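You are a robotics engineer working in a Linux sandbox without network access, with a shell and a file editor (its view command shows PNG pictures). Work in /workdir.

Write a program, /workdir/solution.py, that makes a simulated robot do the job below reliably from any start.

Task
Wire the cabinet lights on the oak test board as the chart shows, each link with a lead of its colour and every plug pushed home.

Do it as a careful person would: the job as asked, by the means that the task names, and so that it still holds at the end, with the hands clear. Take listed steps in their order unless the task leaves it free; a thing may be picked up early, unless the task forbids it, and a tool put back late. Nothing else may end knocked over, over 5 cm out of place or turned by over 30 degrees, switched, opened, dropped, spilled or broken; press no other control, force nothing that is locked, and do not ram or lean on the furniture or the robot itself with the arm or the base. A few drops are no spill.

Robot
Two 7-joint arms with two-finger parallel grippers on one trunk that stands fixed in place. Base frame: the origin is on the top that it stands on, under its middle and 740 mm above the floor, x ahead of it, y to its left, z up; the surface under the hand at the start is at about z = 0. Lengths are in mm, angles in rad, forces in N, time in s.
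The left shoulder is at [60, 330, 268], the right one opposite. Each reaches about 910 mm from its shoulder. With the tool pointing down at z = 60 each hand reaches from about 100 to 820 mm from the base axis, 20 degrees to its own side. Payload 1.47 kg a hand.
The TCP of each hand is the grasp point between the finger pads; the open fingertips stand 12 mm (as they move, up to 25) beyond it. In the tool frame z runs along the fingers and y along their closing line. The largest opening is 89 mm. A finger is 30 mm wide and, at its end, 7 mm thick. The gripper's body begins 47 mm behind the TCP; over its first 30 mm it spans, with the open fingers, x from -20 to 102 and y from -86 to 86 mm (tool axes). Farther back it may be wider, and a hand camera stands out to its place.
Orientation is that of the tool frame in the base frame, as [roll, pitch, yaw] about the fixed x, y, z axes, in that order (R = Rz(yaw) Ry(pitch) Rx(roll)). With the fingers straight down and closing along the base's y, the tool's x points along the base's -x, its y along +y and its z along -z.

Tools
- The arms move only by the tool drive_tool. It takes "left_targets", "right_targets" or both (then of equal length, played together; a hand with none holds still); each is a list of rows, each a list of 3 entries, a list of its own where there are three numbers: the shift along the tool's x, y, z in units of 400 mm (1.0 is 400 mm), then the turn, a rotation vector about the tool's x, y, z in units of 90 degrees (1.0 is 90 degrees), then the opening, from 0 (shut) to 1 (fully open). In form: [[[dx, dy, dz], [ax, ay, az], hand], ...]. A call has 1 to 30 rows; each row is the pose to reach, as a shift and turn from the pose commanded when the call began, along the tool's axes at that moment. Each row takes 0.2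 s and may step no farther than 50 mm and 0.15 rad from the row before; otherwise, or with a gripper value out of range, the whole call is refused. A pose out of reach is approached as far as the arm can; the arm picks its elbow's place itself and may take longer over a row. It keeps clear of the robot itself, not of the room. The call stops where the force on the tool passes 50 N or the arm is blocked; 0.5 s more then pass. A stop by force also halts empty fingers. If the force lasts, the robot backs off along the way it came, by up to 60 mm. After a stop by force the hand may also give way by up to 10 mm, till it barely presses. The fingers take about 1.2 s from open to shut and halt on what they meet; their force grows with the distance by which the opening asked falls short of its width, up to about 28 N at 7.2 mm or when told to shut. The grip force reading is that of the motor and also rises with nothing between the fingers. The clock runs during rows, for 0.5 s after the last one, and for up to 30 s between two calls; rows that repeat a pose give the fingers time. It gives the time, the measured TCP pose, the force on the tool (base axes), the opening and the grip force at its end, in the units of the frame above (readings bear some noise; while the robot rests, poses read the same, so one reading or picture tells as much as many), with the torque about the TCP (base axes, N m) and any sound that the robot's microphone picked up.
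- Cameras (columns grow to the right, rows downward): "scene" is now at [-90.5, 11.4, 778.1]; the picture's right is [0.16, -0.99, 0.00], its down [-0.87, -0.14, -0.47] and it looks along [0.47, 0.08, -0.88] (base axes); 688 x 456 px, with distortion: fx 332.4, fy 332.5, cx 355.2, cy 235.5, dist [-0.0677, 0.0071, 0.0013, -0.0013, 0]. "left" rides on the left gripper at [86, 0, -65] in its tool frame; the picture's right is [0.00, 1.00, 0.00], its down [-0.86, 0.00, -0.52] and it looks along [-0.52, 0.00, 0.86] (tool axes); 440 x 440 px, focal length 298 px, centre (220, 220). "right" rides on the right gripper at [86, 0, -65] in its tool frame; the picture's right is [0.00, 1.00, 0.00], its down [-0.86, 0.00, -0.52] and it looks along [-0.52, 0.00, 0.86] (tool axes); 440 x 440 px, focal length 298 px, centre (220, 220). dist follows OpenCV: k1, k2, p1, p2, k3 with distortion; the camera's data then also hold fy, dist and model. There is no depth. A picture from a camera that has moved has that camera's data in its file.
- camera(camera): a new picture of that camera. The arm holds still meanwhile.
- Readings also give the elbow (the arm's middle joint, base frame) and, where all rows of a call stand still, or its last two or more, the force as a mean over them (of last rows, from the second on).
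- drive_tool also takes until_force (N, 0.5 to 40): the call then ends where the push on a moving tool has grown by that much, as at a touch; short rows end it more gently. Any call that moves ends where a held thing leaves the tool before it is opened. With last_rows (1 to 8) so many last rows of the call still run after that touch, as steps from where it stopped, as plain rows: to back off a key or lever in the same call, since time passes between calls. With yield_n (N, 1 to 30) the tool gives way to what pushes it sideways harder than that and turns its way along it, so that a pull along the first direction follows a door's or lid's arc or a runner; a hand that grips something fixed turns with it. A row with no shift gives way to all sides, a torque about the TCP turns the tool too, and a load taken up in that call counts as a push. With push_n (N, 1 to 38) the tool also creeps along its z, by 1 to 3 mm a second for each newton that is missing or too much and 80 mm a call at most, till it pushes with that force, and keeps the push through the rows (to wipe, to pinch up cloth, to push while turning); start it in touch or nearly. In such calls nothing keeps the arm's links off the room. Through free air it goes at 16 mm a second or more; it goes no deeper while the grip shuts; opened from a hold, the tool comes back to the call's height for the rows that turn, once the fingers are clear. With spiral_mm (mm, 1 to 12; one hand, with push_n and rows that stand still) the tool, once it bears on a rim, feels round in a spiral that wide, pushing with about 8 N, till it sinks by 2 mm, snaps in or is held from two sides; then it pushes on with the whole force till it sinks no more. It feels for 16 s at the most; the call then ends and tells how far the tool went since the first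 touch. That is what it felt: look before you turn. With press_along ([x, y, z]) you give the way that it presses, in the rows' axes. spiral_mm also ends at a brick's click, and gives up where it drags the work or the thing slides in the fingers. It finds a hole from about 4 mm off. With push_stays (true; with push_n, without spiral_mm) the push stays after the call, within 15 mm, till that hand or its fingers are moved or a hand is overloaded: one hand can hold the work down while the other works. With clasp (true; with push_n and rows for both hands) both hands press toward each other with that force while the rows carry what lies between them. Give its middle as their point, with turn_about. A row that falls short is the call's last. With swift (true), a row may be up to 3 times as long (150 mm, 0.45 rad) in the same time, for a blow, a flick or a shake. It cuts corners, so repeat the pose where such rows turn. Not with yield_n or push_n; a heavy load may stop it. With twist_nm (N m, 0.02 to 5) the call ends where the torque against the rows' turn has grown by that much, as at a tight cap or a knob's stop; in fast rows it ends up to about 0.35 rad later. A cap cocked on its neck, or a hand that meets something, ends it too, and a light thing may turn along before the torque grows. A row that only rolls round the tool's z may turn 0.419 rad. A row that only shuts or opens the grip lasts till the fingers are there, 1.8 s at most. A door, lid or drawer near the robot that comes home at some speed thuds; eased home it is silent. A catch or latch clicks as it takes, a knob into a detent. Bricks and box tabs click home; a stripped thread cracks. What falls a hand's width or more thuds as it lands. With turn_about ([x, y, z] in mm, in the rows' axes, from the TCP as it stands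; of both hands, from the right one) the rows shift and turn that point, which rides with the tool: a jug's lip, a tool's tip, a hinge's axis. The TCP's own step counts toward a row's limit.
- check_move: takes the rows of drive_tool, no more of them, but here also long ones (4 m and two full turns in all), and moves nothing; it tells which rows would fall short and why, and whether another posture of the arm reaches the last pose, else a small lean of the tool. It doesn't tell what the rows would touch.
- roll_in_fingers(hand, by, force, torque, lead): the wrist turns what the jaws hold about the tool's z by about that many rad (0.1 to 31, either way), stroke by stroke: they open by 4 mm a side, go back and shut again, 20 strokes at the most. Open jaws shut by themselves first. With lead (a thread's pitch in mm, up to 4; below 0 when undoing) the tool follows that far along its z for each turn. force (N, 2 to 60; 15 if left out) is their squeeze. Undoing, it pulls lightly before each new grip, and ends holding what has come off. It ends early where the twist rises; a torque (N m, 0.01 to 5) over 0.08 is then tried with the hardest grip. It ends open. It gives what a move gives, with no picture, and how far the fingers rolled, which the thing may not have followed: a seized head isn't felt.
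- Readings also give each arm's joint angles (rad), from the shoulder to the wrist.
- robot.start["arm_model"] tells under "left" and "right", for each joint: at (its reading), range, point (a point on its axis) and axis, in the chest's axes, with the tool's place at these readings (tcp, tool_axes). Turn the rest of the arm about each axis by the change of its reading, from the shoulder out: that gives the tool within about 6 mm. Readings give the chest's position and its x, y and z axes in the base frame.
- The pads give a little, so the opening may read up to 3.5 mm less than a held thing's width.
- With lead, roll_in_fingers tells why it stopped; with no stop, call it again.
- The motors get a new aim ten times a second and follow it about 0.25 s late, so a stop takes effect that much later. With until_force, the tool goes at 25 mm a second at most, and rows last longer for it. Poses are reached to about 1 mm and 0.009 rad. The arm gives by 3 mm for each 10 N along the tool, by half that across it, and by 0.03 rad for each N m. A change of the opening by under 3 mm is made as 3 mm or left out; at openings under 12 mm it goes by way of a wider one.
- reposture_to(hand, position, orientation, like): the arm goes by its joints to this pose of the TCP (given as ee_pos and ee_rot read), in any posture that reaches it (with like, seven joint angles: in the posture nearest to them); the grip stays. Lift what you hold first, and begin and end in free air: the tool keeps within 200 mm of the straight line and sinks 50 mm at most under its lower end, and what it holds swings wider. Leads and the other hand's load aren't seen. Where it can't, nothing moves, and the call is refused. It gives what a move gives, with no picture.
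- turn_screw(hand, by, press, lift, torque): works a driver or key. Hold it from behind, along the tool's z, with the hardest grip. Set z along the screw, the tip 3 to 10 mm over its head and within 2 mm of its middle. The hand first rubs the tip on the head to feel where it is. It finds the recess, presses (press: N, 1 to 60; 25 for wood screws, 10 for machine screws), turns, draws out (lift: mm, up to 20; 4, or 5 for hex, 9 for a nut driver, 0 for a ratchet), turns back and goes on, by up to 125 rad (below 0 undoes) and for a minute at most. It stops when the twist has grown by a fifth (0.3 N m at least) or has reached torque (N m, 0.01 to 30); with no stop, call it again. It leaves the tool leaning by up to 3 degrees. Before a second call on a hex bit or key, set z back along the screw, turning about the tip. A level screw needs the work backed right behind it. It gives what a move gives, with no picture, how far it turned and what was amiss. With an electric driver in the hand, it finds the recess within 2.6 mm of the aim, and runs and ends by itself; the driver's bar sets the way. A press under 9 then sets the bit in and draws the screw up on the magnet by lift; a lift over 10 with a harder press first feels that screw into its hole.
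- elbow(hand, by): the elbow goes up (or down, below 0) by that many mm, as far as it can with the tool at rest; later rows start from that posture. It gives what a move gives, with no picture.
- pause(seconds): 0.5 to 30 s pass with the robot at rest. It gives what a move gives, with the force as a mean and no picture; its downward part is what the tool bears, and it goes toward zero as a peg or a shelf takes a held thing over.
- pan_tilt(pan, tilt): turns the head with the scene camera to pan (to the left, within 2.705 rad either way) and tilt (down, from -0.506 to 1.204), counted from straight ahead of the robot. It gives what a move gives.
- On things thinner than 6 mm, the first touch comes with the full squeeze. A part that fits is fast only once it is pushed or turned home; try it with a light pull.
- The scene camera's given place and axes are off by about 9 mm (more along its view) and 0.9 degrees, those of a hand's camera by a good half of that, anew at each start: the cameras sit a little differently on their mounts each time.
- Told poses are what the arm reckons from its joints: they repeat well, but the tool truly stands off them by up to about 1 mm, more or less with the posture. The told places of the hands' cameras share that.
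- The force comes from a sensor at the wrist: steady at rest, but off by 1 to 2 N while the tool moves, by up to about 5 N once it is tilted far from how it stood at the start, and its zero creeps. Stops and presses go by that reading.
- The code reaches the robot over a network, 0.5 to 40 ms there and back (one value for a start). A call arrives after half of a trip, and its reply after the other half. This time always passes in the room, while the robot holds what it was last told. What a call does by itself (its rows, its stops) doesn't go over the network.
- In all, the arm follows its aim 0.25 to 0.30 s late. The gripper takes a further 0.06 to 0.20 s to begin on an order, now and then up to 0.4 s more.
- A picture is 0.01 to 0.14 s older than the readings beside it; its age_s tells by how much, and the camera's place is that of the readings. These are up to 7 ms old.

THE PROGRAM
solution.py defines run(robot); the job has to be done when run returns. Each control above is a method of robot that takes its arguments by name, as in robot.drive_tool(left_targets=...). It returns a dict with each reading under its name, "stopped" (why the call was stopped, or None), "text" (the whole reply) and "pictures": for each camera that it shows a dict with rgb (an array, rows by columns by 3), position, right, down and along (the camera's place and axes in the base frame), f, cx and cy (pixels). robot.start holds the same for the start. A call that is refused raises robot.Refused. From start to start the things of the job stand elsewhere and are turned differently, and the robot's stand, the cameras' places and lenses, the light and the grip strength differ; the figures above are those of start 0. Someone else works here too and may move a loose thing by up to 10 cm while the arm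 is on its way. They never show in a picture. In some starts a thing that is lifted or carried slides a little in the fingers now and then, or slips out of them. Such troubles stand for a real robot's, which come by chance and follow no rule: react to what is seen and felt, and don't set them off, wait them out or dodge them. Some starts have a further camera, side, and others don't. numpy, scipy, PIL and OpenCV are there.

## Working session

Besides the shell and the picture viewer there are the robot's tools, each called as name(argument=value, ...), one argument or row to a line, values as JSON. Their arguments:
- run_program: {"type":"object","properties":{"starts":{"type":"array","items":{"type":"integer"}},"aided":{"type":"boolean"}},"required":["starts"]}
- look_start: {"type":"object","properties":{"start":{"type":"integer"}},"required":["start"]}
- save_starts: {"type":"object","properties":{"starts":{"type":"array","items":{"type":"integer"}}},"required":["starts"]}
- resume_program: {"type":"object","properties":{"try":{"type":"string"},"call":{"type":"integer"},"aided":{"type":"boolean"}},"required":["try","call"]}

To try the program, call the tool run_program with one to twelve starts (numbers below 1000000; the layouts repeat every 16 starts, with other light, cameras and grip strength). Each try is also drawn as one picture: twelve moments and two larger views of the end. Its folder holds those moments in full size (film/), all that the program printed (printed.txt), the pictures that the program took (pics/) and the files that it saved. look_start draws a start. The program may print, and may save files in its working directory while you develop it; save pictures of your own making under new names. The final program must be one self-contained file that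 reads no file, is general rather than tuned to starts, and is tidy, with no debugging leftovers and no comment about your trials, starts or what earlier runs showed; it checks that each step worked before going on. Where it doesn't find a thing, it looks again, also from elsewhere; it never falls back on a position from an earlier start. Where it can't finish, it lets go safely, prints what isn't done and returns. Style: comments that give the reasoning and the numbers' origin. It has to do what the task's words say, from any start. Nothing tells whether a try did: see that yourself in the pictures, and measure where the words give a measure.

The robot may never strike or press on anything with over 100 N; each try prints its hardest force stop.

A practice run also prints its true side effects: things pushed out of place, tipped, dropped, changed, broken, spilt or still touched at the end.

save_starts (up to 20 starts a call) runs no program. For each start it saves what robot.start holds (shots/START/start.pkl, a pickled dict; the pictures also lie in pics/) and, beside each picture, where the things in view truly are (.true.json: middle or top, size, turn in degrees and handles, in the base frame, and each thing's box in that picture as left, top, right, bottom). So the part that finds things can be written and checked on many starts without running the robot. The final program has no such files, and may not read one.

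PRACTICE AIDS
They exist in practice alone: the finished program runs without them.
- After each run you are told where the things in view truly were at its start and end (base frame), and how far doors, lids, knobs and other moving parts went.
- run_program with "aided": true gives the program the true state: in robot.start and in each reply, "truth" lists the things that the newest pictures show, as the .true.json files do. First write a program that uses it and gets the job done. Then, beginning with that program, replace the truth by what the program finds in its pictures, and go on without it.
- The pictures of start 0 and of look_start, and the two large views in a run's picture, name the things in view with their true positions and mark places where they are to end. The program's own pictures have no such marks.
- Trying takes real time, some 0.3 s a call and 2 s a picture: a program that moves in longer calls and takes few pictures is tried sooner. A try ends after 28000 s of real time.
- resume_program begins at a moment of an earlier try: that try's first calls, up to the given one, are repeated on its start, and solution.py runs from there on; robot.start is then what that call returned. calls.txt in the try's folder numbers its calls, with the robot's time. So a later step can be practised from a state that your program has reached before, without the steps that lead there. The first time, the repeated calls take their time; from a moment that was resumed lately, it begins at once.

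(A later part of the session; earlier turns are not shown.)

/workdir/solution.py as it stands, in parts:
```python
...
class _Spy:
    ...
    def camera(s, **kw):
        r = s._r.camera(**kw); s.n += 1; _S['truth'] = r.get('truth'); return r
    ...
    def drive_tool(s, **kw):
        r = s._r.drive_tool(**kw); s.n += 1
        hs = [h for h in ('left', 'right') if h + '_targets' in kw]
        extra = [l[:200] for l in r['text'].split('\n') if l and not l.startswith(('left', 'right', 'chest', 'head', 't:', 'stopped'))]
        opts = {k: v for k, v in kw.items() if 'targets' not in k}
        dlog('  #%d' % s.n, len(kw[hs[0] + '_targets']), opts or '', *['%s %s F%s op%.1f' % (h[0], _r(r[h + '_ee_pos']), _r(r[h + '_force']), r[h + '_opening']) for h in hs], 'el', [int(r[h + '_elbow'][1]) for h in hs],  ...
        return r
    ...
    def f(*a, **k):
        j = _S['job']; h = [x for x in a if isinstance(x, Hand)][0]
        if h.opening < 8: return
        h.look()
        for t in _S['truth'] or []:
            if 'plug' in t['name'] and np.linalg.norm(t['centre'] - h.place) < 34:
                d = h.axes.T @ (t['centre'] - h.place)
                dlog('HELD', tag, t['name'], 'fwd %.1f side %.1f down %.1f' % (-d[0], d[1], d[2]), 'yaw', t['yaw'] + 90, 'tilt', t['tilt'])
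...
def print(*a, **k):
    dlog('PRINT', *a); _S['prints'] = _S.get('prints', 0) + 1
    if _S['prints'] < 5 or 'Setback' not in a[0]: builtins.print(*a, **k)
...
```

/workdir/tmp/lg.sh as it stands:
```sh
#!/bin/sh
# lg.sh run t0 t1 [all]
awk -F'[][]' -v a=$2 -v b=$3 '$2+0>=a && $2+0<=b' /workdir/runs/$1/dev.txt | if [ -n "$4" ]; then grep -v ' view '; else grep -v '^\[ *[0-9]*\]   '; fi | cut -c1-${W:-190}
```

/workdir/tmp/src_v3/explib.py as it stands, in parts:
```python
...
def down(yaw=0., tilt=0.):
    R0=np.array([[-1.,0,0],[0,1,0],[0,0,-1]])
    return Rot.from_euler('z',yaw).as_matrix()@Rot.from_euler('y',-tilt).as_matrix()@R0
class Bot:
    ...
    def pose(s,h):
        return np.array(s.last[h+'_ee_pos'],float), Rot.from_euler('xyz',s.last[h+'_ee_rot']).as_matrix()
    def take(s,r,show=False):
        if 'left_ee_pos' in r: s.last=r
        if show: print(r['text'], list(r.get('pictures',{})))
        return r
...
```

run_program(
  starts=[19,22,27,30,20,28,31,26,39,45,34,40],
  aided=true,
)

```text
start 19: the program ran to its end; ended at 579 s after 326 calls; force stops 0; side effects: none; picture: runs/018_start19/film.png
truly, at the start (base frame, mm): yellow lead middle [311.0, 221.0, 3.0]; yellow plug middle [435.0, 214.0, 7.0], turned -107.0 degrees; yellow plug middle [417.0, 157.0, 7.0], turned -107.0 degrees; red lead middle [307.0, 107.0, 3.0]; red plug middle [428.0, 102.0, 7.0], turned -107.0 degrees; red plug middle [411.0, 45.0, 7.0], turned -107.0 degrees; red lead middle [272.0, -89.0, 3.0]; red plug middle [390.0, -58.0, 7.0], turned -89.0 degrees; red plug middle [390.0, -118.0, 7.0], turned -89.0 degrees; black lead middle [297.0, -196.0, 4.0]; black plug middle [408.0, -156.0, 7.0], turned -83.0 degrees; black plug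 middle [422.0, -197.0, 7.0], turned -81.0 degrees; black lead middle [339.0, -231.0, 3.0]; black plug middle [452.0, -283.0, 7.0], turned -128.0 degrees; black plug middle [412.0, -329.0, 7.0], turned -127.0 degrees; black lead middle [298.0, -493.0, 3.0]
truly, at the end (base frame, mm): yellow lead middle [373.0, 174.0, 18.0]; yellow plug middle [478.0, 290.0, 36.0], turned -89.0 degrees; yellow plug middle [478.0, 61.0, 36.0], turned -89.0 degrees; red lead middle [362.0, 83.0, 15.0]; red plug middle [475.0, 155.0, 35.0], turned -91.0 degrees; red plug middle [475.0, 14.0, 35.0], turned -89.0 degrees; red lead middle [364.0, -116.0, 16.0]; red plug middle [475.0, -31.0, 35.0], turned -91.0 degrees; red plug middle [475.0, -199.0, 35.0], turned -91.0 degrees; black lead middle [362.0, -178.0, 17.0]; black plug middle [478.0, -115.0, 36.0], turned -91.0 degrees; black plug middle [478.0, -243.0, 36.0], turned -90.0 degrees; black lead middle [360.0, -377.0, 16.0]; black plug middle [478.0, -331.0, 36.0], turned -91.0 degrees; black plug middle [478.0, -418.0, 36.0], turned -91.0 degrees; black lead middle [373.0, -403.0, 21.0]
All links are plugged as the chart shows.
plugged 12 surveys 17 t 579 real 1010

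start 22: the program ran to its end; ended at 530 s after 300 calls; force stops 0; side effects: none; picture: runs/018_start22/film.png
truly, at the start (base frame, mm): yellow lead middle [206.0, 241.0, 3.0]; yellow plug middle [317.0, 296.0, 7.0], turned -78.0 degrees; yellow plug middle [330.0, 237.0, 7.0], turned -78.0 degrees; red lead middle [314.0, 168.0, 3.0]; red plug middle [428.0, 210.0, 7.0], turned -84.0 degrees; red plug middle [434.0, 151.0, 7.0], turned -84.0 degrees; red lead middle [326.0, 6.0, 3.0]; red plug middle [443.0, 41.0, 7.0], turned -87.0 degrees; red plug middle [445.0, -19.0, 7.0], turned -87.0 degrees; black lead middle [333.0, -74.0, 3.0]; black plug middle [456.0, -56.0, 7.0], turned -96.0 degrees; black plug middle [449.0, -116.0, 7.0], turned -96.0 degrees; black lead middle [281.0, -170.0, 3.0]; black plug middle [405.0, -170.0, 7.0], turned -105.0 degrees; black plug middle [390.0, -228.0, 7.0], turned -105.0 degrees; black lead middle [280.0, -286.0, 3.0]
truly, at the end (base frame, mm): yellow lead middle [373.0, 273.0, 18.0]; yellow plug middle [478.0, 390.0, 36.0], turned -90.0 degrees; yellow plug middle [478.0, 161.0, 36.0], turned -90.0 degrees; red lead middle [362.0, 183.0, 16.0]; red plug middle [476.0, 255.0, 35.0], turned -91.0 degrees; red plug middle [475.0, 115.0, 35.0], turned -89.0 degrees; red lead middle [364.0, -15.0, 18.0]; red plug middle [475.0, 69.0, 35.0], turned -90.0 degrees; red plug middle [475.0, -99.0, 36.0], turned -90.0 degrees; black lead middle [362.0, -78.0, 17.0]; black plug middle [478.0, -15.0, 36.0], turned -90.0 degrees; black plug middle [478.0, -143.0, 36.0], turned -89.0 degrees; black lead middle [360.0, -277.0, 16.0]; black plug middle [478.0, -231.0, 36.0], turned -90.0 degrees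; black plug middle [478.0, -318.0, 35.0], turned -90.0 degrees; black lead middle [373.0, -304.0, 21.0]
All links are plugged as the chart shows.
plugged 12 surveys 16 t 530 real 958

start 27: the program ran to its end; ended at 1852 s after 1121 calls; force stops 0; side effects: none; picture: runs/018_start27/film.png
truly, at the start (base frame, mm): yellow lead middle [274.0, 333.0, 3.0]; yellow plug middle [396.0, 315.0, 7.0], turned -113.0 degrees; yellow plug middle [373.0, 259.0, 7.0], turned -113.0 degrees; red lead middle [293.0, 209.0, 3.0]; red plug middle [413.0, 188.0, 7.0], turned -114.0 degrees; red plug middle [388.0, 133.0, 7.0], turned -114.0 degrees; red lead middle [275.0, -18.0, 3.0]; red plug middle [388.0, 27.0, 7.0], turned -83.0 degrees; red plug middle [395.0, -33.0, 7.0], turned -83.0 degrees; black lead middle [279.0, -106.0, 4.0]; black plug middle [402.0, -119.0, 7.0], turned -116.0 degrees; black plug middle [376.0, -173.0, 7.0], turned -116.0 degrees; black lead middle [173.0, -167.0, 3.0]; black plug middle [290.0, -128.0, 7.0], turned -86.0 degrees; black plug middle [294.0, -188.0, 7.0], turned -86.0 degrees; black lead middle [283.0, -391.0, 3.0]
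truly, at the end (base frame, mm): yellow lead middle [323.0, 225.0, 18.0]; yellow plug middle [428.0, 340.0, 36.0], turned -90.0 degrees; yellow plug middle [428.0, 111.0, 36.0], turned -90.0 degrees; red lead middle [312.0, 134.0, 17.0]; red plug middle [425.0, 205.0, 35.0], turned -92.0 degrees; red plug middle [425.0, 65.0, 36.0], turned -91.0 degrees; red lead middle [314.0, -67.0, 17.0]; red plug middle [425.0, 19.0, 36.0], turned -90.0 degrees; red plug middle [425.0, -150.0, 35.0], turned -87.0 degrees; black lead middle [319.0, -157.0, 17.0]; black plug middle [428.0, -65.0, 36.0], turned -89.0 degrees; black plug middle [428.0, -193.0, 35.0], turned -89.0 degrees; black lead middle [321.0, -288.0, 19.0]; black plug middle [428.0, -281.0, 36.0], turned -90.0 degrees; black plug middle [428.0, -368.0, 36.0], turned -89.0 degrees; black lead middle [324.0, -354.0, 17.0]
Setback: SINK IN: the plug didn't snap in.
Setback: SINK IN: the plug didn't snap in.
Setback: WINDOW IN: the plug didn't snap in.
Setback: SPLITTER 3: something lies over the plug.
All links are plugged as the chart shows.
plugged 12 surveys 47 t 1852 real 3339

start 30: the program ran to its end; ended at 618 s after 376 calls; force stops 0; side effects: none; picture: runs/018_start30/film.png
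truly, at the start (base frame, mm): yellow lead middle [212.0, 180.0, 3.0]; yellow plug middle [325.0, 230.0, 7.0], turned -80.0 degrees; yellow plug middle [335.0, 170.0, 7.0], turned -80.0 degrees; red lead middle [216.0, 101.0, 3.0]; red plug middle [336.0, 114.0, 7.0], turned -96.0 degrees; red plug middle [329.0, 56.0, 7.0], turned -104.0 degrees; red lead middle [297.0, 12.0, 3.0]; red plug middle [418.0, 0.0, 7.0], turned -110.0 degrees; red plug middle [397.0, -56.0, 7.0], turned -110.0 degrees; black lead middle [308.0, -193.0, 3.0]; black plug middle [413.0, -127.0, 7.0], turned -72.0 degrees; black plug middle [431.0, -184.0, 7.0], turned -72.0 degrees; black lead middle [228.0, -254.0, 4.0]; black plug middle [334.0, -191.0, 6.0], turned -72.0 degrees; black plug middle [351.0, -249.0, 7.0], turned -74.0 degrees; black lead middle [296.0, -356.0, 3.0]
truly, at the end (base frame, mm): yellow lead middle [373.0, 225.0, 18.0]; yellow plug middle [478.0, 340.0, 36.0], turned -90.0 degrees; yellow plug middle [478.0, 111.0, 36.0], turned -91.0 degrees; red lead middle [362.0, 135.0, 16.0]; red plug middle [476.0, 205.0, 35.0], turned -91.0 degrees; red plug middle [476.0, 65.0, 35.0], turned -89.0 degrees; red lead middle [364.0, -66.0, 17.0]; red plug middle [475.0, 19.0, 35.0], turned -89.0 degrees; red plug middle [475.0, -149.0, 35.0], turned -90.0 degrees; black lead middle [362.0, -127.0, 17.0]; black plug middle [478.0, -65.0, 36.0], turned -91.0 degrees; black plug middle [478.0, -193.0, 36.0], turned -90.0 degrees; black lead middle [360.0, -327.0, 16.0]; black plug middle [478.0, -281.0, 36.0], turned -91.0 degrees; black plug middle [478.0, -368.0, 36.0], turned -90.0 degrees; black lead middle [373.0, -354.0, 21.0]
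All links are plugged as the chart shows.
plugged 12 surveys 18 t 618 real 1129

start 20: the program ran to its end; ended at 769 s after 458 calls; force stops 0; side effects: none; picture: runs/018_start20/film.png
truly, at the start (base frame, mm): yellow lead middle [233.0, 336.0, 3.0]; yellow plug middle [342.0, 394.0, 7.0], turned -76.0 degrees; yellow plug middle [356.0, 336.0, 7.0], turned -76.0 degrees; red lead middle [220.0, 189.0, 3.0]; red plug middle [326.0, 253.0, 7.0], turned -74.0 degrees; red plug middle [338.0, 193.0, 7.0], turned -77.0 degrees; red lead middle [264.0, 156.0, 4.0]; red plug middle [384.0, 131.0, 6.0], turned -119.0 degrees; red plug middle [356.0, 77.0, 6.0], turned -113.0 degrees; black lead middle [208.0, -26.0, 3.0]; black plug middle [323.0, 20.0, 7.0], turned -82.0 degrees; black plug middle [331.0, -39.0, 7.0], turned -82.0 degrees; black lead middle [292.0, -104.0, 3.0]; black plug middle [412.0, -76.0, 7.0], turned -91.0 degrees; black plug middle [411.0, -136.0, 7.0], turned -91.0 degrees; black lead middle [256.0, -310.0, 3.0]
truly, at the end (base frame, mm): yellow lead middle [323.0, 325.0, 18.0]; yellow plug middle [428.0, 440.0, 36.0], turned -90.0 degrees; yellow plug middle [428.0, 211.0, 36.0], turned -90.0 degrees; red lead middle [313.0, 235.0, 16.0]; red plug middle [426.0, 305.0, 35.0], turned -91.0 degrees; red plug middle [426.0, 165.0, 35.0], turned -91.0 degrees; red lead middle [314.0, 36.0, 21.0]; red plug middle [426.0, 119.0, 36.0], turned -90.0 degrees; red plug middle [426.0, -49.0, 36.0], turned -91.0 degrees; black lead middle [312.0, -29.0, 17.0]; black plug middle [428.0, 35.0, 36.0], turned -91.0 degrees; black plug middle [428.0, -93.0, 36.0], turned -90.0 degrees; black lead middle [310.0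, -227.0, 16.0]; black plug middle [428.0, -181.0, 36.0], turned -90.0 degrees; black plug middle [428.0, -269.0, 36.0], turned -89.0 degrees; black lead middle [323.0, -254.0, 21.0]
Setback: SPLITTER 2: the plug didn't snap in.
Setback: SPLITTER 2: the plug didn't snap in.
All links are plugged as the chart shows.
plugged 12 surveys 22 t 769 real 1305

start 28: the program ran to its end; ended at 981 s after 657 calls; force stops 0; side effects: none; picture: runs/018_start28/film.png
truly, at the start (base frame, mm): yellow lead middle [211.0, 229.0, 3.0]; yellow plug middle [331.0, 256.0, 7.0], turned -91.0 degrees; yellow plug middle [329.0, 196.0, 7.0], turned -91.0 degrees; red lead middle [283.0, 101.0, 4.0]; red plug middle [390.0, 157.0, 6.0], turned -77.0 degrees; red plug middle [405.0, 99.0, 6.0], turned -76.0 degrees; red lead middle [228.0, 63.0, 3.0]; red plug middle [345.0, 34.0, 7.0], turned -118.0 degrees; red plug middle [319.0, -19.0, 7.0], turned -118.0 degrees; black lead middle [267.0, -105.0, 3.0]; black plug middle [393.0, -106.0, 7.0], turned -100.0 degrees; black plug middle [377.0, -138.0, 7.0], turned -92.0 degrees; black lead middle [282.0, -186.0, 4.0]; black plug middle [400.0, -223.0, 6.0], turned -121.0 degrees; black plug middle [368.0, -274.0, 6.0], turned -122.0 degrees; black lead middle [308.0, -452.0, 3.0]
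truly, at the end (base frame, mm): yellow lead middle [327.0, 207.0, 20.0]; yellow plug middle [428.0, 340.0, 36.0], turned -90.0 degrees; yellow plug middle [428.0, 111.0, 36.0], turned -90.0 degrees; red lead middle [313.0, 141.0, 15.0]; red plug middle [425.0, 205.0, 35.0], turned -91.0 degrees; red plug middle [425.0, 65.0, 35.0], turned -89.0 degrees; red lead middle [314.0, -64.0, 17.0]; red plug middle [425.0, 19.0, 35.0], turned -90.0 degrees; red plug middle [425.0, -149.0, 35.0], turned -88.0 degrees; black lead middle [312.0, -128.0, 17.0]; black plug middle [428.0, -65.0, 36.0], turned -91.0 degrees; black plug middle [428.0, -193.0, 36.0], turned -89.0 degrees; black lead middle [310.0, -327.0, 16.0]; black plug middle [428.0, -281.0, 36.0], turned -90.0 degrees; black plug middle [428.0, -368.0, 36.0], turned -90.0 degrees; black lead middle [323.0, -354.0, 21.0]
Setback: SPLITTER IN: something lies over the plug.
Setback: DIMMER IN: a hand didn't arrive (stopped in row 6 (left hand): the force on the tool changed by as much as was asked; the commanded pose now lies on the row's line, as far along as the tool got).
The plug has come out of DIMMER SENSOR.
Setback: DIMMER SENSOR: a hand didn't arrive (stopped in row 3 (left hand): the force on the tool changed by as much as was asked; the commanded pose now lies on the row's line, as far along as the tool got).
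All links are plugged as the chart shows.
plugged 12 surveys 29 t 981 real 1823

start 31: the program ran to its end; ended at 1200 s after 747 calls; force stops 0; side effects: none; picture: runs/018_start31/film.png
truly, at the start (base frame, mm): yellow lead middle [278.0, 374.0, 3.0]; yellow plug middle [400.0, 356.0, 7.0], turned -112.0 degrees; yellow plug middle [377.0, 300.0, 7.0], turned -112.0 degrees; red lead middle [216.0, 172.0, 4.0]; red plug middle [327.0, 221.0, 7.0], turned -79.0 degrees; red plug middle [338.0, 164.0, 7.0], turned -83.0 degrees; red lead middle [322.0, 146.0, 3.0]; red plug middle [442.0, 160.0, 7.0], turned -98.0 degrees; red plug middle [434.0, 101.0, 7.0], turned -98.0 degrees; black lead middle [305.0, -90.0, 4.0]; black plug middle [399.0, -1.0, 6.0], turned -55.0 degrees; black plug middle [417.0, -60.0, 6.0], turned -59.0 degrees; black lead middle [278.0, -96.0, 5.0]; black plug middle [404.0, -106.0, 7.0], turned -107.0 degrees; black plug middle [377.0, -165.0, 6.0], turned -117.0 degrees; black lead middle [328.0, -370.0, 3.0]
truly, at the end (base frame, mm): yellow lead middle [373.0, 325.0, 17.0]; yellow plug middle [478.0, 440.0, 36.0], turned -90.0 degrees; yellow plug middle [478.0, 211.0, 36.0], turned -89.0 degrees; red lead middle [362.0, 235.0, 17.0]; red plug middle [476.0, 305.0, 35.0], turned -90.0 degrees; red plug middle [476.0, 165.0, 35.0], turned -89.0 degrees; red lead middle [365.0, 32.0, 18.0]; red plug middle [476.0, 119.0, 36.0], turned -89.0 degrees; red plug middle [475.0, -50.0, 35.0], turned -89.0 degrees; black lead middle [362.0, -29.0, 17.0]; black plug middle [478.0, 35.0, 36.0], turned -90.0 degrees; black plug middle [477.0, -93.0, 35.0], turned -90.0 degrees; black lead middle [360.0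, -222.0, 18.0]; black plug middle [478.0, -181.0, 36.0], turned -91.0 degrees; black plug middle [477.0, -268.0, 36.0], turned -90.0 degrees; black lead middle [374.0, -254.0, 18.0]
Setback: HOB IN: the plug didn't snap in.
Setback: SPLITTER 1: the plug didn't snap in.
Setback: WINDOW IN: the plug didn't snap in.
Setback: WINDOW IN: the plug didn't snap in.
All links are plugged as the chart shows.
plugged 12 surveys 32 t 1200 real 2220

start 26: the program ran to its end; ended at 950 s after 631 calls; force stops 0; side effects: none; picture: runs/018_start26/film.png
truly, at the start (base frame, mm): yellow lead middle [332.0, 289.0, 3.0]; yellow plug middle [445.0, 240.0, 7.0], turned -128.0 degrees; yellow plug middle [409.0, 192.0, 7.0], turned -128.0 degrees; red lead middle [315.0, 81.0, 3.0]; red plug middle [427.0, 128.0, 7.0], turned -82.0 degrees; red plug middle [436.0, 69.0, 7.0], turned -82.0 degrees; red lead middle [345.0, -81.0, 3.0]; red plug middle [439.0, -4.0, 7.0], turned -65.0 degrees; red plug middle [465.0, -58.0, 7.0], turned -65.0 degrees; black lead middle [309.0, -181.0, 3.0]; black plug middle [417.0, -121.0, 7.0], turned -75.0 degrees; black plug middle [432.0, -179.0, 7.0], turned -75.0 degrees; black lead middle [334.0, -311.0, 4.0]; black plug middle [428.0, -232.0, 6.0], turned -64.0 degrees; black plug middle [455.0, -285.0, 6.0], turned -61.0 degrees; black lead middle [311.0, -332.0, 6.0]
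truly, at the end (base frame, mm): yellow lead middle [373.0, 225.0, 18.0]; yellow plug middle [478.0, 340.0, 36.0], turned -90.0 degrees; yellow plug middle [478.0, 111.0, 36.0], turned -89.0 degrees; red lead middle [363.0, 134.0, 16.0]; red plug middle [476.0, 205.0, 36.0], turned -90.0 degrees; red plug middle [475.0, 65.0, 35.0], turned -89.0 degrees; red lead middle [364.0, -66.0, 19.0]; red plug middle [476.0, 19.0, 36.0], turned -89.0 degrees; red plug middle [475.0, -149.0, 35.0], turned -89.0 degrees; black lead middle [375.0, -128.0, 18.0]; black plug middle [478.0, -193.0, 36.0], turned -90.0 degrees; black plug middle [478.0, -65.0, 36.0], turned -91.0 degrees; black lead middle [360.0, -329.0, 17.0]; black plug middle [478.0, -281.0, 36.0], turned -89.0 degrees; black plug middle [478.0, -368.0, 35.0], turned -90.0 degrees; black lead middle [373.0, -353.0, 20.0]
Setback: SPLITTER 1: a hand didn't arrive (stopped in row 8 (right hand): the force on the tool changed by as much as was asked; the commanded pose now lies on the row's line, as far along as the tool got).
Setback: SPLITTER 1: a hand didn't arrive (stopped in row 1 (right hand): the force on the tool changed by as much as was asked; the commanded pose now lies on the row's line, as far along as the tool got).
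Setback: HOB IN: the plug didn't snap in.
All links are plugged as the chart shows.
plugged 12 surveys 29 t 950 real 1598

start 39: the program ran to its end; ended at 1496 s after 1123 calls; force stops 0; side effects: none; picture: runs/018_start39/film.png
truly, at the start (base frame, mm): yellow lead middle [287.0, 390.0, 3.0]; yellow plug middle [393.0, 454.0, 7.0], turned -73.0 degrees; yellow plug middle [411.0, 396.0, 7.0], turned -73.0 degrees; red lead middle [311.0, 263.0, 3.0]; red plug middle [432.0, 265.0, 7.0], turned -103.0 degrees; red plug middle [419.0, 207.0, 7.0], turned -103.0 degrees; red lead middle [271.0, 141.0, 3.0]; red plug middle [391.0, 158.0, 7.0], turned -96.0 degrees; red plug middle [385.0, 99.0, 7.0], turned -96.0 degrees; black lead middle [275.0, -19.0, 4.0]; black plug middle [378.0, 49.0, 7.0], turned -70.0 degrees; black plug middle [396.0, -5.0, 7.0], turned -70.0 degrees; black lead middle [315.0, -64.0, 4.0]; black plug middle [438.0, -59.0, 6.0], turned -100.0 degrees; black plug middle [425.0, -117.0, 6.0], turned -102.0 degrees; black lead middle [280.0, -235.0, 3.0]
truly, at the end (base frame, mm): yellow lead middle [373.0, 376.0, 18.0]; yellow plug middle [478.0, 490.0, 36.0], turned -90.0 degrees; yellow plug middle [478.0, 261.0, 36.0], turned -90.0 degrees; red lead middle [362.0, 284.0, 16.0]; red plug middle [475.0, 355.0, 35.0], turned -91.0 degrees; red plug middle [475.0, 215.0, 36.0], turned -90.0 degrees; red lead middle [365.0, 85.0, 17.0]; red plug middle [475.0, 169.0, 35.0], turned -90.0 degrees; red plug middle [475.0, 0.0, 35.0], turned -87.0 degrees; black lead middle [362.0, 19.0, 17.0]; black plug middle [478.0, 85.0, 36.0], turned -91.0 degrees; black plug middle [478.0, -43.0, 36.0], turned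 -90.0 degrees; black lead middle [360.0, -175.0, 16.0]; black plug middle [478.0, -131.0, 36.0], turned -90.0 degrees; black plug middle [478.0, -218.0, 36.0], turned -90.0 degrees; black lead middle [374.0, -204.0, 18.0]
The plug has come out of SINK IN.
Setback: SINK IN: a hand didn't arrive (stopped in row 1 (right hand): the force on the tool changed by as much as was asked; the commanded pose now lies on the row's line, as far along as the tool got).
Setback: SINK IN: a hand didn't arrive (stopped in row 1 (right hand): the force on the tool changed by as much as was asked; the commanded pose now lies on the row's line, as far along as the tool got).
Setback: SINK IN: a hand didn't arrive (stopped in row 1 (right hand): the force on the tool changed by as much as was asked; the commanded pose now lies on the row's line, as far along as the tool got).
The plug has come out of HOB IN.
All links are plugged as the chart shows.
plugged 12 surveys 48 t 1496 real 2436

start 45: the program ran to its end; ended at 668 s after 372 calls; force stops 0; side effects: none; picture: runs/018_start45/film.png
truly, at the start (base frame, mm): yellow lead middle [323.0, 404.0, 3.0]; yellow plug middle [432.0, 462.0, 7.0], turned -76.0 degrees; yellow plug middle [446.0, 404.0, 7.0], turned -76.0 degrees; red lead middle [276.0, 212.0, 4.0]; red plug middle [376.0, 274.0, 7.0], turned -74.0 degrees; red plug middle [398.0, 226.0, 7.0], turned -73.0 degrees; red lead middle [339.0, 193.0, 3.0]; red plug middle [458.0, 180.0, 7.0], turned -107.0 degrees; red plug middle [440.0, 125.0, 7.0], turned -111.0 degrees; black lead middle [243.0, 50.0, 3.0]; black plug middle [364.0, 70.0, 7.0], turned -95.0 degrees; black plug middle [359.0, 11.0, 7.0], turned -95.0 degrees; black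 lead middle [315.0, -118.0, 3.0]; black plug middle [419.0, -51.0, 7.0], turned -71.0 degrees; black plug middle [438.0, -108.0, 7.0], turned -71.0 degrees; black lead middle [283.0, -222.0, 3.0]
truly, at the end (base frame, mm): yellow lead middle [373.0, 376.0, 18.0]; yellow plug middle [478.0, 490.0, 36.0], turned -90.0 degrees; yellow plug middle [478.0, 261.0, 36.0], turned -90.0 degrees; red lead middle [363.0, 285.0, 15.0]; red plug middle [476.0, 355.0, 35.0], turned -90.0 degrees; red plug middle [476.0, 215.0, 35.0], turned -89.0 degrees; red lead middle [365.0, 84.0, 18.0]; red plug middle [476.0, 169.0, 36.0], turned -90.0 degrees; red plug middle [475.0, 0.0, 36.0], turned -89.0 degrees; black lead middle [362.0, 23.0, 17.0]; black plug middle [478.0, 85.0, 36.0], turned -91.0 degrees; black plug middle [478.0, -43.0, 36.0], turned -89.0 degrees; black lead middle [360.0, -177.0, 16.0]; black plug middle [478.0, -131.0, 36.0], turned -90.0 degrees; black plug middle [478.0, -218.0, 36.0], turned -90.0 degrees; black lead middle [373.0, -205.0, 21.0]
Setback: DIMMER OUT: the plug didn't snap in.
Setback: DIMMER OUT: the plug didn't snap in.
All links are plugged as the chart shows.
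plugged 12 surveys 17 t 668 real 1184

start 34: the program ran to its end; ended at 922 s after 574 calls; force stops 0; side effects: none; picture: runs/018_start34/film.png
truly, at the start (base frame, mm): yellow lead middle [339.0, 175.0, 3.0]; yellow plug middle [440.0, 247.0, 7.0], turned -68.0 degrees; yellow plug middle [462.0, 191.0, 7.0], turned -68.0 degrees; red lead middle [273.0, 91.0, 4.0]; red plug middle [396.0, 115.0, 7.0], turned -91.0 degrees; red plug middle [386.0, 59.0, 7.0], turned -91.0 degrees; red lead middle [286.0, 18.0, 4.0]; red plug middle [406.0, 2.0, 7.0], turned -109.0 degrees; red plug middle [384.0, -54.0, 6.0], turned -113.0 degrees; black lead middle [331.0, -158.0, 3.0]; black plug middle [446.0, -112.0, 7.0], turned -82.0 degrees; black plug middle [453.0, -171.0, 7.0], turned -81.0 degrees; black lead middle [250.0, -231.0, 3.0]; black plug middle [370.0, -242.0, 7.0], turned -107.0 degrees; black plug middle [359.0, -292.0, 7.0], turned -107.0 degrees; black lead middle [276.0, -334.0, 3.0]
truly, at the end (base frame, mm): yellow lead middle [373.0, 225.0, 18.0]; yellow plug middle [478.0, 340.0, 36.0], turned -90.0 degrees; yellow plug middle [478.0, 111.0, 36.0], turned -89.0 degrees; red lead middle [363.0, 134.0, 14.0]; red plug middle [475.0, 205.0, 35.0], turned -91.0 degrees; red plug middle [475.0, 65.0, 35.0], turned -89.0 degrees; red lead middle [364.0, -65.0, 18.0]; red plug middle [475.0, 18.0, 36.0], turned -88.0 degrees; red plug middle [475.0, -149.0, 35.0], turned -89.0 degrees; black lead middle [362.0, -131.0, 16.0]; black plug middle [478.0, -65.0, 36.0], turned -91.0 degrees; black plug middle [478.0, -193.0, 35.0], turned -90.0 degrees; black lead middle [360.0, -321.0, 17.0]; black plug middle [477.0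, -281.0, 36.0], turned -90.0 degrees; black plug middle [478.0, -368.0, 36.0], turned -90.0 degrees; black lead middle [373.0, -353.0, 20.0]
Setback: SINK IN: the plug didn't snap in.
Setback: SINK IN: the plug didn't snap in.
Setback: SPLITTER 2: something lies over the plug.
Setback: WINDOW IN: the plug didn't snap in.
All links are plugged as the chart shows.
plugged 12 surveys 25 t 922 real 1617

start 40: the program ran to its end; ended at 666 s after 419 calls; force stops 0; side effects: none; picture: runs/018_start40/film.png
truly, at the start (base frame, mm): yellow lead middle [275.0, 384.0, 3.0]; yellow plug middle [393.0, 348.0, 7.0], turned -121.0 degrees; yellow plug middle [362.0, 297.0, 7.0], turned -121.0 degrees; red lead middle [194.0, 178.0, 3.0]; red plug middle [300.0, 237.0, 7.0], turned -75.0 degrees; red plug middle [315.0, 179.0, 7.0], turned -75.0 degrees; red lead middle [230.0, 51.0, 3.0]; red plug middle [331.0, 101.0, 7.0], turned -78.0 degrees; red plug middle [357.0, 56.0, 7.0], turned -79.0 degrees; black lead middle [282.0, -29.0, 3.0]; black plug middle [405.0, -24.0, 7.0], turned -102.0 degrees; black plug middle [394.0, -82.0, 7.0], turned -102.0 degrees; black lead middle [199.0, -21.0, 4.0]; black plug middle [315.0, -44.0, 6.0], turned -114.0 degrees; black plug middle [302.0, -97.0, 6.0], turned -118.0 degrees; black lead middle [288.0, -274.0, 3.0]
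truly, at the end (base frame, mm): yellow lead middle [323.0, 324.0, 19.0]; yellow plug middle [428.0, 439.0, 36.0], turned -89.0 degrees; yellow plug middle [428.0, 211.0, 36.0], turned -90.0 degrees; red lead middle [313.0, 234.0, 15.0]; red plug middle [425.0, 305.0, 35.0], turned -90.0 degrees; red plug middle [425.0, 165.0, 35.0], turned -90.0 degrees; red lead middle [315.0, 33.0, 17.0]; red plug middle [425.0, 119.0, 35.0], turned -90.0 degrees; red plug middle [425.0, -49.0, 36.0], turned -90.0 degrees; black lead middle [312.0, -30.0, 18.0]; black plug middle [428.0, 35.0, 36.0], turned -90.0 degrees; black plug middle [428.0, -93.0, 36.0], turned -90.0 degrees; black lead middle [310.0, -226.0, 17.0]; black plug middle [428.0, -181.0, 36.0], turned -90.0 degrees; black plug middle [428.0, -268.0, 36.0], turned -89.0 degrees; black lead middle [324.0, -254.0, 18.0]
All links are plugged as the chart shows.
plugged 12 surveys 19 t 666 real 1151
```

```bash
cd /workdir; grep -h -B16 "didn't snap" runs/018_start45/dev.txt | head -20 | cut -c1-260; for s in 20 27 31 26 45 34; do echo $s; grep -E "PRESSED|didn't snap" runs/018_start$s/dev.txt | head -n -12 | cut -c1-70 | awk '{printf "%s", $0; if (NR%2) printf "   |  "; else print ""}' | head -14; echo; done
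```

```text
[   80]   #56 3 {'until_force': 4.0} l [434.6, 169.2, 54.5] F[-0.1, 0.2, 0.0] op18.2 el [299]  
[   81]   #57 1  l [434.7, 169.2, 54.5] F[0.0, 0.1, 0.0] op6.5 el [299]  
[   82]   #58 15 {'until_force': 20.0} l [435.9, 169.1, 49.1] F[-1.1, -0.2, 0.1] op6.5 el [297] stopped in row 9 (left hand): touch 
[   85] PRESSED DIMMER OUT left u -52.6 opening 6.5 
[   85]   #59 1  l [435.9, 169.1, 49.0] F[-0.3, 0.0, 0.1] op22.8 el [297]  
[   86]   #60 3  l [435.7, 169.1, 114.8] F[-0.3, -0.3, 0.0] op22.8 el [310]  
[   87]   #61 3  l [467.9, 169.1, 79.9] F[-0.2, 0.2, 0.4] op22.8 r [330.0, -197.7, 339.7] F[-0.3, 0.5, 0.1] op88.9 el [300, -371]  
[   88]   #62 5 {'until_force': 4.0} l [467.5, 168.2, 54.1] F[-0.4, 0.0, 0.1] op22.8 el [295]  
[   90]   #63 1  l [467.4, 168.6, 54.0] F[-0.6, 1.2, 0.0] op12.2 el [295]  
[   91]   #64 6  l [442.2, 168.3, 54.8] F[0.0, -0.2, 0.1] op12.2 el [297]  
[   93]   #65 2 {'until_force': 7.0} l [413.4, 167.7, 79.6] F[-0.2, -0.3, -0.6] op12.2 el [308]  
[   95]   #66 5 {'until_force': 7.0} l [411.4, 183.2, 36.6] F[0.0, 0.0, 0.0] op12.2 el [301]  
[   98]   #67 6 {'until_force': 3.0} l [410.2, 182.4, 28.8] F[0.0, 0.3, 0.8] op12.2 el [300] stopped in row 6 (left hand): touch 
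[  100]   #68 1  l [410.2, 182.4, 28.8] F[-0.2, -0.1, 0.2] op23.2 el [299]  
[  101]   #69 4  l [409.8, 182.2, 114.7] F[-0.5, -0.1, -0.1] op23.2 el [319]  
[  103] LAID [417.7, 182.7]
[  103] PRINT Setback: DIMMER OUT: the plug didn't snap in.
--
[  503]   #267 2 {'until_force': 4.0} l [435.2, 168.2, 54.5] F[-0.2, 0.1, 0.3] op17.9 el [303]  
[  504]   #268 1  l [435.2, 168.2, 54.5] F[0.3, 0.3, 0.2] op6.5 el [303]  
20
[  476] PRESSED SPLITTER 2 right u -46.9 opening 6.4    |  [  493] PRINT Setback: SPLITTER 2: the plug didn't snap in.
[  524] PRESSED SPLITTER 2 right u -46.6 opening 7.5    |  [  543] PRINT Setback: SPLITTER 2: the plug didn't snap in.

27
[  479] PRESSED SINK IN right u -47.7 opening 6.0    |  [  497] PRINT Setback: SINK IN: the plug didn't snap in.
[  657] PRESSED SINK IN right u -47.0 opening 6.5    |  [  676] PRINT Setback: SINK IN: the plug didn't snap in.
[  713] PRESSED WINDOW IN right u -47.1 opening 6.0    |  [  730] PRINT Setback: WINDOW IN: the plug didn't snap in.
[  762] PRESSED SPLITTER 1 right u -45.7 opening 6.0 SNAP   |  [  810] PRESSED WINDOW IN right u -47.9 opening 6.5 
[  828] PRINT Setback: WINDOW IN: the plug didn't snap in.   |  [  859] PRESSED WINDOW IN right u -47.2 opening 6.5 
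[  878] PRINT Setback: WINDOW IN: the plug didn't snap in.   |  [  941] PRESSED WINDOW IN right u -46.8 opening 6.0 
[  959] PRINT Setback: WINDOW IN: the plug didn't snap in.   |  [ 1099] PRESSED HOB IN right u -46.6 opening 6.0 SNAP
[ 1178] PRESSED WINDOW IN right u -47.6 opening 6.0    |  [ 1196] PRINT Setback: WINDOW IN: the plug didn't snap in.
[ 1228] PRESSED WINDOW IN right u -47.9 opening 6.0    |  [ 1247] PRINT Setback: WINDOW IN: the plug didn't snap in.
[ 1283] PRESSED WINDOW IN right u -48.4 opening 6.8    |  [ 1301] PRINT Setback: WINDOW IN: the plug didn't snap in.
[ 1333] PRESSED WINDOW IN right u -47.2 opening 6.5    |  [ 1351] PRINT Setback: WINDOW IN: the plug didn't snap in.
[ 1385] PRESSED WINDOW IN right u -48.1 opening 6.8    |  [ 1403] PRINT Setback: WINDOW IN: the plug didn't snap in.
[ 1435] PRESSED WINDOW IN right u -47.5 opening 6.8    |  [ 1453] PRINT Setback: WINDOW IN: the plug didn't snap in.
[ 1487] PRESSED WINDOW IN right u -47.7 opening 6.0    |  [ 1504] PRINT Setback: WINDOW IN: the plug didn't snap in.

31
[  440] PRESSED HOB IN right u -47.4 opening 6.3    |  [  459] PRINT Setback: HOB IN: the plug didn't snap in.
[  500] PRESSED SPLITTER 1 right u -46.8 opening 6.3    |  [  518] PRINT Setback: SPLITTER 1: the plug didn't snap in.
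[  728] PRESSED WINDOW IN right u -48.0 opening 6.7    |  [  745] PRINT Setback: WINDOW IN: the plug didn't snap in.
[  807] PRESSED WINDOW IN right u -46.4 opening 6.3    |  [  826] PRINT Setback: WINDOW IN: the plug didn't snap in.
[  893] PRESSED SPLITTER 2 right u -47.4 opening 6.1    |  [  911] PRINT Setback: SPLITTER 2: the plug didn't snap in.
[  984] PRESSED SPLITTER 2 right u -46.7 opening 7.1    |  [ 1001] PRINT Setback: SPLITTER 2: the plug didn't snap in.
[ 1033] PRESSED SPLITTER 2 right u -47.0 opening 7.6    |  [ 1052] PRINT Setback: SPLITTER 2: the plug didn't snap in.

26
[  761] PRESSED HOB IN right u -47.9 opening 7.5    |  [  779] PRINT Setback: HOB IN: the plug didn't snap in.

45
[   85] PRESSED DIMMER OUT left u -52.6 opening 6.5    |  [  103] PRINT Setback: DIMMER OUT: the plug didn't snap in.
[  508] PRESSED DIMMER OUT left u -51.7 opening 6.5    |  [  526] PRINT Setback: DIMMER OUT: the plug didn't snap in.

34
[  227] PRESSED SINK IN right u -47.7 opening 6.4    |  [  244] PRINT Setback: SINK IN: the plug didn't snap in.
[  443] PRESSED SINK IN right u -47.6 opening 6.4    |  [  462] PRINT Setback: SINK IN: the plug didn't snap in.
[  580] PRESSED SPLITTER 3 right u -47.3 opening 6.4 SNAP   |  [  716] PRESSED WINDOW IN right u -47.1 opening 6.4 
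[  733] PRINT Setback: WINDOW IN: the plug didn't snap in.   |  [  765] PRESSED WINDOW IN right u -47.0 opening 6.4 
[  782] PRINT Setback: WINDOW IN: the plug didn't snap in.   |  
```

```bash
cd /workdir && W=330 tmp/lg.sh 018_start45 60 86 all | sed "s/'push_n.*5.0}/SP/"; W=330 tmp/lg.sh 018_start31 418 446 all| sed "s/'push_n.*5.0}/SP/"; grep -h -B1 PRESSED runs/018_start31/dev.txt | tail -24 | cut -c1-150
```

```text
[   75]   #52 1  l [464.9, 170.3, 54.5] F[-0.2, 0.0, 0.1] op17.9 el [296]  
[   76]   #53 5 {'until_force': 4.0} l [447.3, 171.7, 56.9] F[-0.1, -0.3, -0.2] op17.9 el [299]  
[   78]   #54 1  l [447.0, 171.2, 56.8] F[-0.8, -2.4, -0.1] op12.5 el [299]  
[   79]   #55 1  l [446.7, 171.1, 56.9] F[-0.2, -0.1, -0.2] op18.2 el [298]  
[   80]   #56 3 {'until_force': 4.0} l [434.6, 169.2, 54.5] F[-0.1, 0.2, 0.0] op18.2 el [299]  
[   81]   #57 1  l [434.7, 169.2, 54.5] F[0.0, 0.1, 0.0] op6.5 el [299]  
[   82]   #58 15 {'until_force': 20.0} l [435.9, 169.1, 49.1] F[-1.1, -0.2, 0.1] op6.5 el [297] stopped in row 9 (left hand): touch 
[   85] PRESSED DIMMER OUT left u -52.6 opening 6.5 
[   85]   #59 1  l [435.9, 169.1, 49.0] F[-0.3, 0.0, 0.1] op22.8 el [297]  
[   86]   #60 3  l [435.7, 169.1, 114.8] F[-0.3, -0.3, 0.0] op22.8 el [310]  
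[  425]   #318 21 {'until_force': 3.0} r [464.4, 35.5, 54.1] F[-1.4, -0.7, -0.1] op12.8 el [-235] stopped in row 21 (right hand): touch 
[  430]   #319 10 {SP r [475.3, 34.8, 55.3] F[-2.4, -0.5, -0.3] op12.8 el [-232] stopped in row 10 (right hand): it sank and bears again, or is held from two sides ['the right tool went since the first touch: [10.6, -0.6, 0.8]']
[  433]   #320 1  r [475.2, 34.8, 55.4] F[-1.1, -0.4, 0.3] op18.5 el [-232]  
[  434]   #321 7 {'until_force': 4.0} r [438.0, 35.2, 54.3] F[-0.7, -0.4, -0.1] op18.5 el [-237]  
[  436]   #322 1  r [438.1, 35.2, 54.3] F[-0.2, -0.3, -0.2] op6.3 el [-237]  
[  438]   #323 15 {'until_force': 20.0} r [438.4, 35.5, 52.9] F[-0.6, -0.1, -0.1] op6.3 el [-238] stopped in row 8 (right hand): touch 
[  440] PRESSED HOB IN right u -47.4 opening 6.3 
[  440]   #324 1  r [438.0, 35.3, 55.0] F[-0.5, -0.1, -0.2] op22.9 el [-237]  
[  441]   #325 3  r [437.8, 34.8, 114.9] F[-0.8, -0.2, -0.2] op22.9 el [-253]  
[  442]   #326 11  l [466.9, 35.8, 79.6] F[0.3, -0.1, 0.4] op23.1 r [438.5, -283.5, 114.9] F[-0.6, 0.0, -0.2] op22.9 el [262, -325]  
[  445]   #327 5 {'until_force': 4.0} l [467.3, 35.9, 54.3] F[0.1, -0.1, 0.1] op23.1 el [256]  
--
[ 1129]   #700 15 {'until_force': 20.0} l [440.4, 118.4, 52.8] F[1.4, 0.6, 0.5] op6.3 el [280] stopped in row 7 (left hand): touch 
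[ 1131] PRESSED DIMMER OUT left u -47.6 opening 6.3 
--
[ 1138]   #706 15 {'until_force': 20.0} l [440.8, 35.3, 53.1] F[0.5, -1.2, 0.5] op6.3 el [252] stopped in row 8 (left hand): touch 
[ 1140] PRESSED HOB IN left u -47.2 opening 6.3 
--
[ 1148]   #712 16 {'until_force': 20.0} r [437.4, -48.5, 51.4] F[-3.2, 0.7, 1.2] op2.7 el [-272] stopped in row 9 (right hand): touch 
[ 1150] PRESSED SPLITTER IN right u -48.2 opening 2.7 
--
[ 1157]   #718 15 {'until_force': 20.0} r [439.4, -93.0, 50.9] F[-2.2, -0.2, 2.0] op6.1 el [-285] stopped in row 9 (right hand): touch 
[ 1159] PRESSED SPLITTER 1 right u -46.1 opening 6.1 
--
[ 1166]   #724 15 {'until_force': 20.0} r [437.9, -137.2, 53.2] F[-1.0, 1.0, -0.2] op5.7 el [-297] stopped in row 7 (right hand): touch 
[ 1168] PRESSED SPLITTER 2 right u -47.5 opening 5.7 
--
[ 1175]   #730 16 {'until_force': 20.0} r [437.0, -181.6, 53.5] F[-2.0, 1.0, 0.0] op3.1 el [-307] stopped in row 8 (right hand): touch 
[ 1177] PRESSED SPLITTER 3 right u -48.3 opening 3.1 
--
[ 1184]   #736 15 {'until_force': 20.0} r [438.5, -268.0, 51.2] F[-2.1, 0.9, 1.3] op6.1 el [-321] stopped in row 8 (right hand): touch 
[ 1186] PRESSED WINDOW IN right u -46.5 opening 6.1 
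--
[ 1192]   #742 15 {'until_force': 20.0} r [437.3, -370.2, 52.6] F[-3.6, 0.9, 2.4] op3.1 el [-337] stopped in row 7 (right hand): touch 
[ 1194] PRESSED SINK IN right u -47.5 opening 3.1 
```

```bash
cd /workdir && W=330 tmp/lg.sh 018_start45 50 75 all | sed "s/'push_n.*5.0}/SP/" | tail -8; cat > tmp/x1.py <<'E'
def tr(b,h,tag=''):
    r=b.take(b.r.camera(camera=h)); p=b.pose(h)[0]
    for t in r.get('truth') or []:
        if 'plug' in t['name'] and abs(t['centre'][1]-p[1])<15 and t['centre'][2]>20: print('   ',tag,t['name'],np.round(t['centre'],1),t['yaw'],t['tilt'])
def rel(b,h,d,n=1,**kw):
    p0,R0=b.pose(h); d=R0.T@np.array(d,float)
    r=b.take(b.r.drive_tool(**{h+'_targets':[[list(d*k/n/400),[0,0,0],b.grip[h]] for k in range(1,n+1)]},**kw))
    print(r[h+'_ee_pos'],r[h+'_ee_rot'],'F',r[h+'_force'],r[h+'_opening'],r['t'],'SNAP'*('snap' in r['text']),'stop'*bool(r['stopped']))
def quiet(f,*a,**k):
    import io,contextlib
    with contextlib.redirect_stdout(io.StringIO()): f(*a,**k)
E
cat src/explib.py tmp/x1.py > solution.py; cat >> solution.py <<'E'
def run(robot):
    b=Bot(robot); h='right'; b.grip[h]=0
    p,R=b.pose(h); print(p); R=down(0.0)
    tr(b,h); quiet(b.shut,h,18/89); tr(b,h)
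    quiet(b.go,h,[438,35.2,54.4],R,step=6); quiet(b.shut,h,0); tr(b,h)
    for k in range(9):
        rel(b,h,[2.5,0,0],n=2); tr(b,h)
E
```

```text
[   55]   #50 17 {'until_force': 3.0} l [458.5, 168.7, 54.6] F[-0.8, 0.4, 0.4] op12.9 el [296] stopped in row 10 (left hand): touch 
[   58]   #51 10 {SP l [464.8, 170.4, 54.4] F[-10.2, -5.4, -1.2] op12.5 el [296]  ['the left tool went since the first touch: [4.3, 1.7, -0.1]']
[   75]   #52 1  l [464.9, 170.3, 54.5] F[-0.2, 0.0, 0.1] op17.9 el [296]  
```

resume_program(
  try="018_start31",
  call=319,
  aided=true,
)

```text
start 31: the program ran to its end; ended at 451 s after 24 calls; force stops 0; side effects: cl lead3 black a is still touched; cl lead3 black is still touched; picture: runs/019_start31/film.png
truly, at the start (base frame, mm): yellow lead middle [278.0, 374.0, 3.0]; yellow plug middle [400.0, 356.0, 7.0], turned -112.0 degrees; yellow plug middle [377.0, 300.0, 7.0], turned -112.0 degrees; red lead middle [216.0, 172.0, 4.0]; red plug middle [327.0, 221.0, 7.0], turned -79.0 degrees; red plug middle [338.0, 164.0, 7.0], turned -83.0 degrees; red lead middle [322.0, 146.0, 3.0]; red plug middle [442.0, 160.0, 7.0], turned -98.0 degrees; red plug middle [434.0, 101.0, 7.0], turned -98.0 degrees; black lead middle [305.0, -90.0, 4.0]; black plug middle [399.0, -1.0, 6.0], turned -55.0 degrees; black plug middle [417.0, -60.0, 6.0], turned -59.0 degrees; black lead middle [278.0, -96.0, 5.0]; black plug middle [404.0, -106.0, 7.0], turned -107.0 degrees; black plug middle [377.0, -165.0, 6.0], turned -117.0 degrees; black lead middle [328.0, -370.0, 3.0]
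truly, at the end (base frame, mm): yellow lead middle [374.0, 326.0, 19.0]; yellow plug middle [478.0, 440.0, 36.0], turned -90.0 degrees; yellow plug middle [478.0, 211.0, 36.0], turned -91.0 degrees; red lead middle [330.0, 302.0, 12.0]; red plug middle [476.0, 305.0, 37.0], turned -90.0 degrees; red plug middle [377.0, 190.0, 6.0], turned -125.0 degrees; red lead middle [322.0, 145.0, 3.0]; red plug middle [444.0, 160.0, 7.0], turned -96.0 degrees; red plug middle [434.0, 101.0, 7.0], turned -98.0 degrees; black lead middle [407.0, -31.0, 16.0]; black plug middle [472.0, 37.0, 34.0], turned -94.0 degrees; black plug middle [442.0, -179.0, 6.0], turned -142.0 degrees; black lead middle [290.0, -93.0, 3.0]; black plug middle [399.0, -148.0, 7.0], turned -134.0 degrees; black plug middle [371.0, -183.0, 7.0], turned -122.0 degrees; black lead middle [340.0, -367.0, 11.0]
[475.5  34.6  55.3]
     black plug [475.  35.  37.] -90.0 89
     black plug [475.  35.  36.] -90.0 89
     black plug [472.  37.  35.] -94.0 93
[442.9, 32.1, 57.0] [-3.137, 0.005, 3.14] F [0.1, -7.2, 6.4] 18.5 442.6  
     black plug [472.  37.  35.] -94.0 93
[443.0, 32.4, 56.8] [-3.134, 0.0, 3.142] F [-5.5, -9.5, 8.7] 18.5 443.7  
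     black plug [472.  37.  35.] -94.0 93
[443.1, 32.5, 56.7] [-3.133, -0.005, -3.141] F [-8.3, -10.2, 8.5] 18.5 444.7  
     black plug [472.  37.  35.] -94.0 94
[444.1, 33.0, 56.9] [-3.131, -0.007, 3.141] F [-11.2, -11.8, 11.4] 18.5 445.8  
     black plug [472.  37.  35.] -95.0 94
[446.5, 33.2, 57.7] [-3.131, -0.009, -3.138] F [-11.8, -10.5, 11.2] 18.5 446.8  
     black plug [472.  37.  35.] -94.0 94
[447.9, 33.4, 57.8] [-3.131, -0.009, -3.138] F [-12.5, -10.7, 11.7] 18.5 447.9  
     black plug [472.  37.  35.] -94.0 94
[450.6, 33.6, 58.3] [-3.131, -0.009, -3.138] F [-14.6, -12.0, 13.5] 18.5 448.9  
     black plug [472.  37.  35.] -94.0 94
[452.9, 33.6, 58.3] [-3.133, -0.009, -3.136] F [-14.5, -10.5, 13.6] 18.5 450.0  
     black plug [472.  37.  34.] -94.0 94
[454.4, 33.4, 58.6] [-3.131, -0.01, -3.138] F [-16.8, -13.3, 14.8] 18.5 451.0  
     black plug [472.  37.  34.] -94.0 94
```

```bash
cd /workdir && sed -i 's/R=down(0.0)/R=down(np.pi)/' solution.py
```

```text
(no output)
```

resume_program(
  try="018_start31",
  call=319,
  aided=true,
)

```text
start 31: the program ran to its end; ended at 447 s after 24 calls; force stops 0; side effects: cl lead3 black a is still touched; cl lead3 black is still touched; picture: runs/020_start31/film.png
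truly, at the start (base frame, mm): yellow lead middle [278.0, 374.0, 3.0]; yellow plug middle [400.0, 356.0, 7.0], turned -112.0 degrees; yellow plug middle [377.0, 300.0, 7.0], turned -112.0 degrees; red lead middle [216.0, 172.0, 4.0]; red plug middle [327.0, 221.0, 7.0], turned -79.0 degrees; red plug middle [338.0, 164.0, 7.0], turned -83.0 degrees; red lead middle [322.0, 146.0, 3.0]; red plug middle [442.0, 160.0, 7.0], turned -98.0 degrees; red plug middle [434.0, 101.0, 7.0], turned -98.0 degrees; black lead middle [305.0, -90.0, 4.0]; black plug middle [399.0, -1.0, 6.0], turned -55.0 degrees; black plug middle [417.0, -60.0, 6.0], turned -59.0 degrees; black lead middle [278.0, -96.0, 5.0]; black plug middle [404.0, -106.0, 7.0], turned -107.0 degrees; black plug middle [377.0, -165.0, 6.0], turned -117.0 degrees; black lead middle [328.0, -370.0, 3.0]
truly, at the end (base frame, mm): yellow lead middle [374.0, 326.0, 19.0]; yellow plug middle [478.0, 440.0, 36.0], turned -90.0 degrees; yellow plug middle [478.0, 211.0, 36.0], turned -91.0 degrees; red lead middle [330.0, 302.0, 12.0]; red plug middle [476.0, 305.0, 37.0], turned -90.0 degrees; red plug middle [377.0, 190.0, 6.0], turned -125.0 degrees; red lead middle [322.0, 145.0, 3.0]; red plug middle [444.0, 160.0, 7.0], turned -96.0 degrees; red plug middle [434.0, 101.0, 7.0], turned -98.0 degrees; black lead middle [343.0, -28.0, 10.0]; black plug middle [476.0, 36.0, 35.0], turned -93.0 degrees; black plug middle [437.0, -113.0, 6.0], turned -90.0 degrees; black lead middle [290.0, -93.0, 4.0]; black plug middle [398.0, -149.0, 7.0], turned -134.0 degrees; black plug middle [370.0, -184.0, 6.0], turned -122.0 degrees; black lead middle [340.0, -367.0, 11.0]
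[475.5  34.6  55.3]
     black plug [475.  35.  37.] -90.0 89
     black plug [475.  35.  36.] -90.0 89
     black plug [475.  35.  36.] -92.0 89
[437.7, 35.7, 53.6] [3.142, 0.009, 0.001] F [-4.4, -1.9, 0.2] 6.1 438.2  
     black plug [475.  35.  36.] -92.0 90
[437.9, 35.8, 53.0] [3.14, 0.011, 0.005] F [-8.5, -2.4, 1.2] 6.1 439.3  
     black plug [475.  36.  36.] -92.0 90
[437.9, 36.2, 52.6] [3.138, 0.015, 0.006] F [-12.0, -3.4, 3.0] 6.1 440.3  
     black plug [475.  36.  36.] -92.0 91
[438.0, 36.2, 52.5] [3.137, 0.019, 0.009] F [-16.3, -3.6, 3.3] 6.1 441.4  
     black plug [476.  36.  36.] -92.0 91
[438.1, 36.5, 52.2] [3.135, 0.023, 0.01] F [-19.9, -5.0, 4.9] 6.1 442.4  
     black plug [476.  36.  35.] -92.0 92
[438.3, 36.7, 52.1] [3.131, 0.028, 0.01] F [-25.3, -7.5, 8.2] 6.1 443.4  
     black plug [476.  36.  35.] -93.0 92
[438.5, 36.6, 51.9] [3.13, 0.032, 0.01] F [-28.5, -8.7, 9.9] 6.1 444.5  
     black plug [476.  36.  35.] -93.0 92
[438.7, 36.6, 51.8] [3.128, 0.036, 0.012] F [-31.3, -9.1, 9.4] 6.3 445.5  
     black plug [476.  36.  35.] -93.0 92
[440.9, 36.6, 50.8] [3.126, 0.036, 0.012] F [-32.0, -9.6, 8.8] 6.7 446.6  
     black plug [476.  36.  35.] -93.0 92
```

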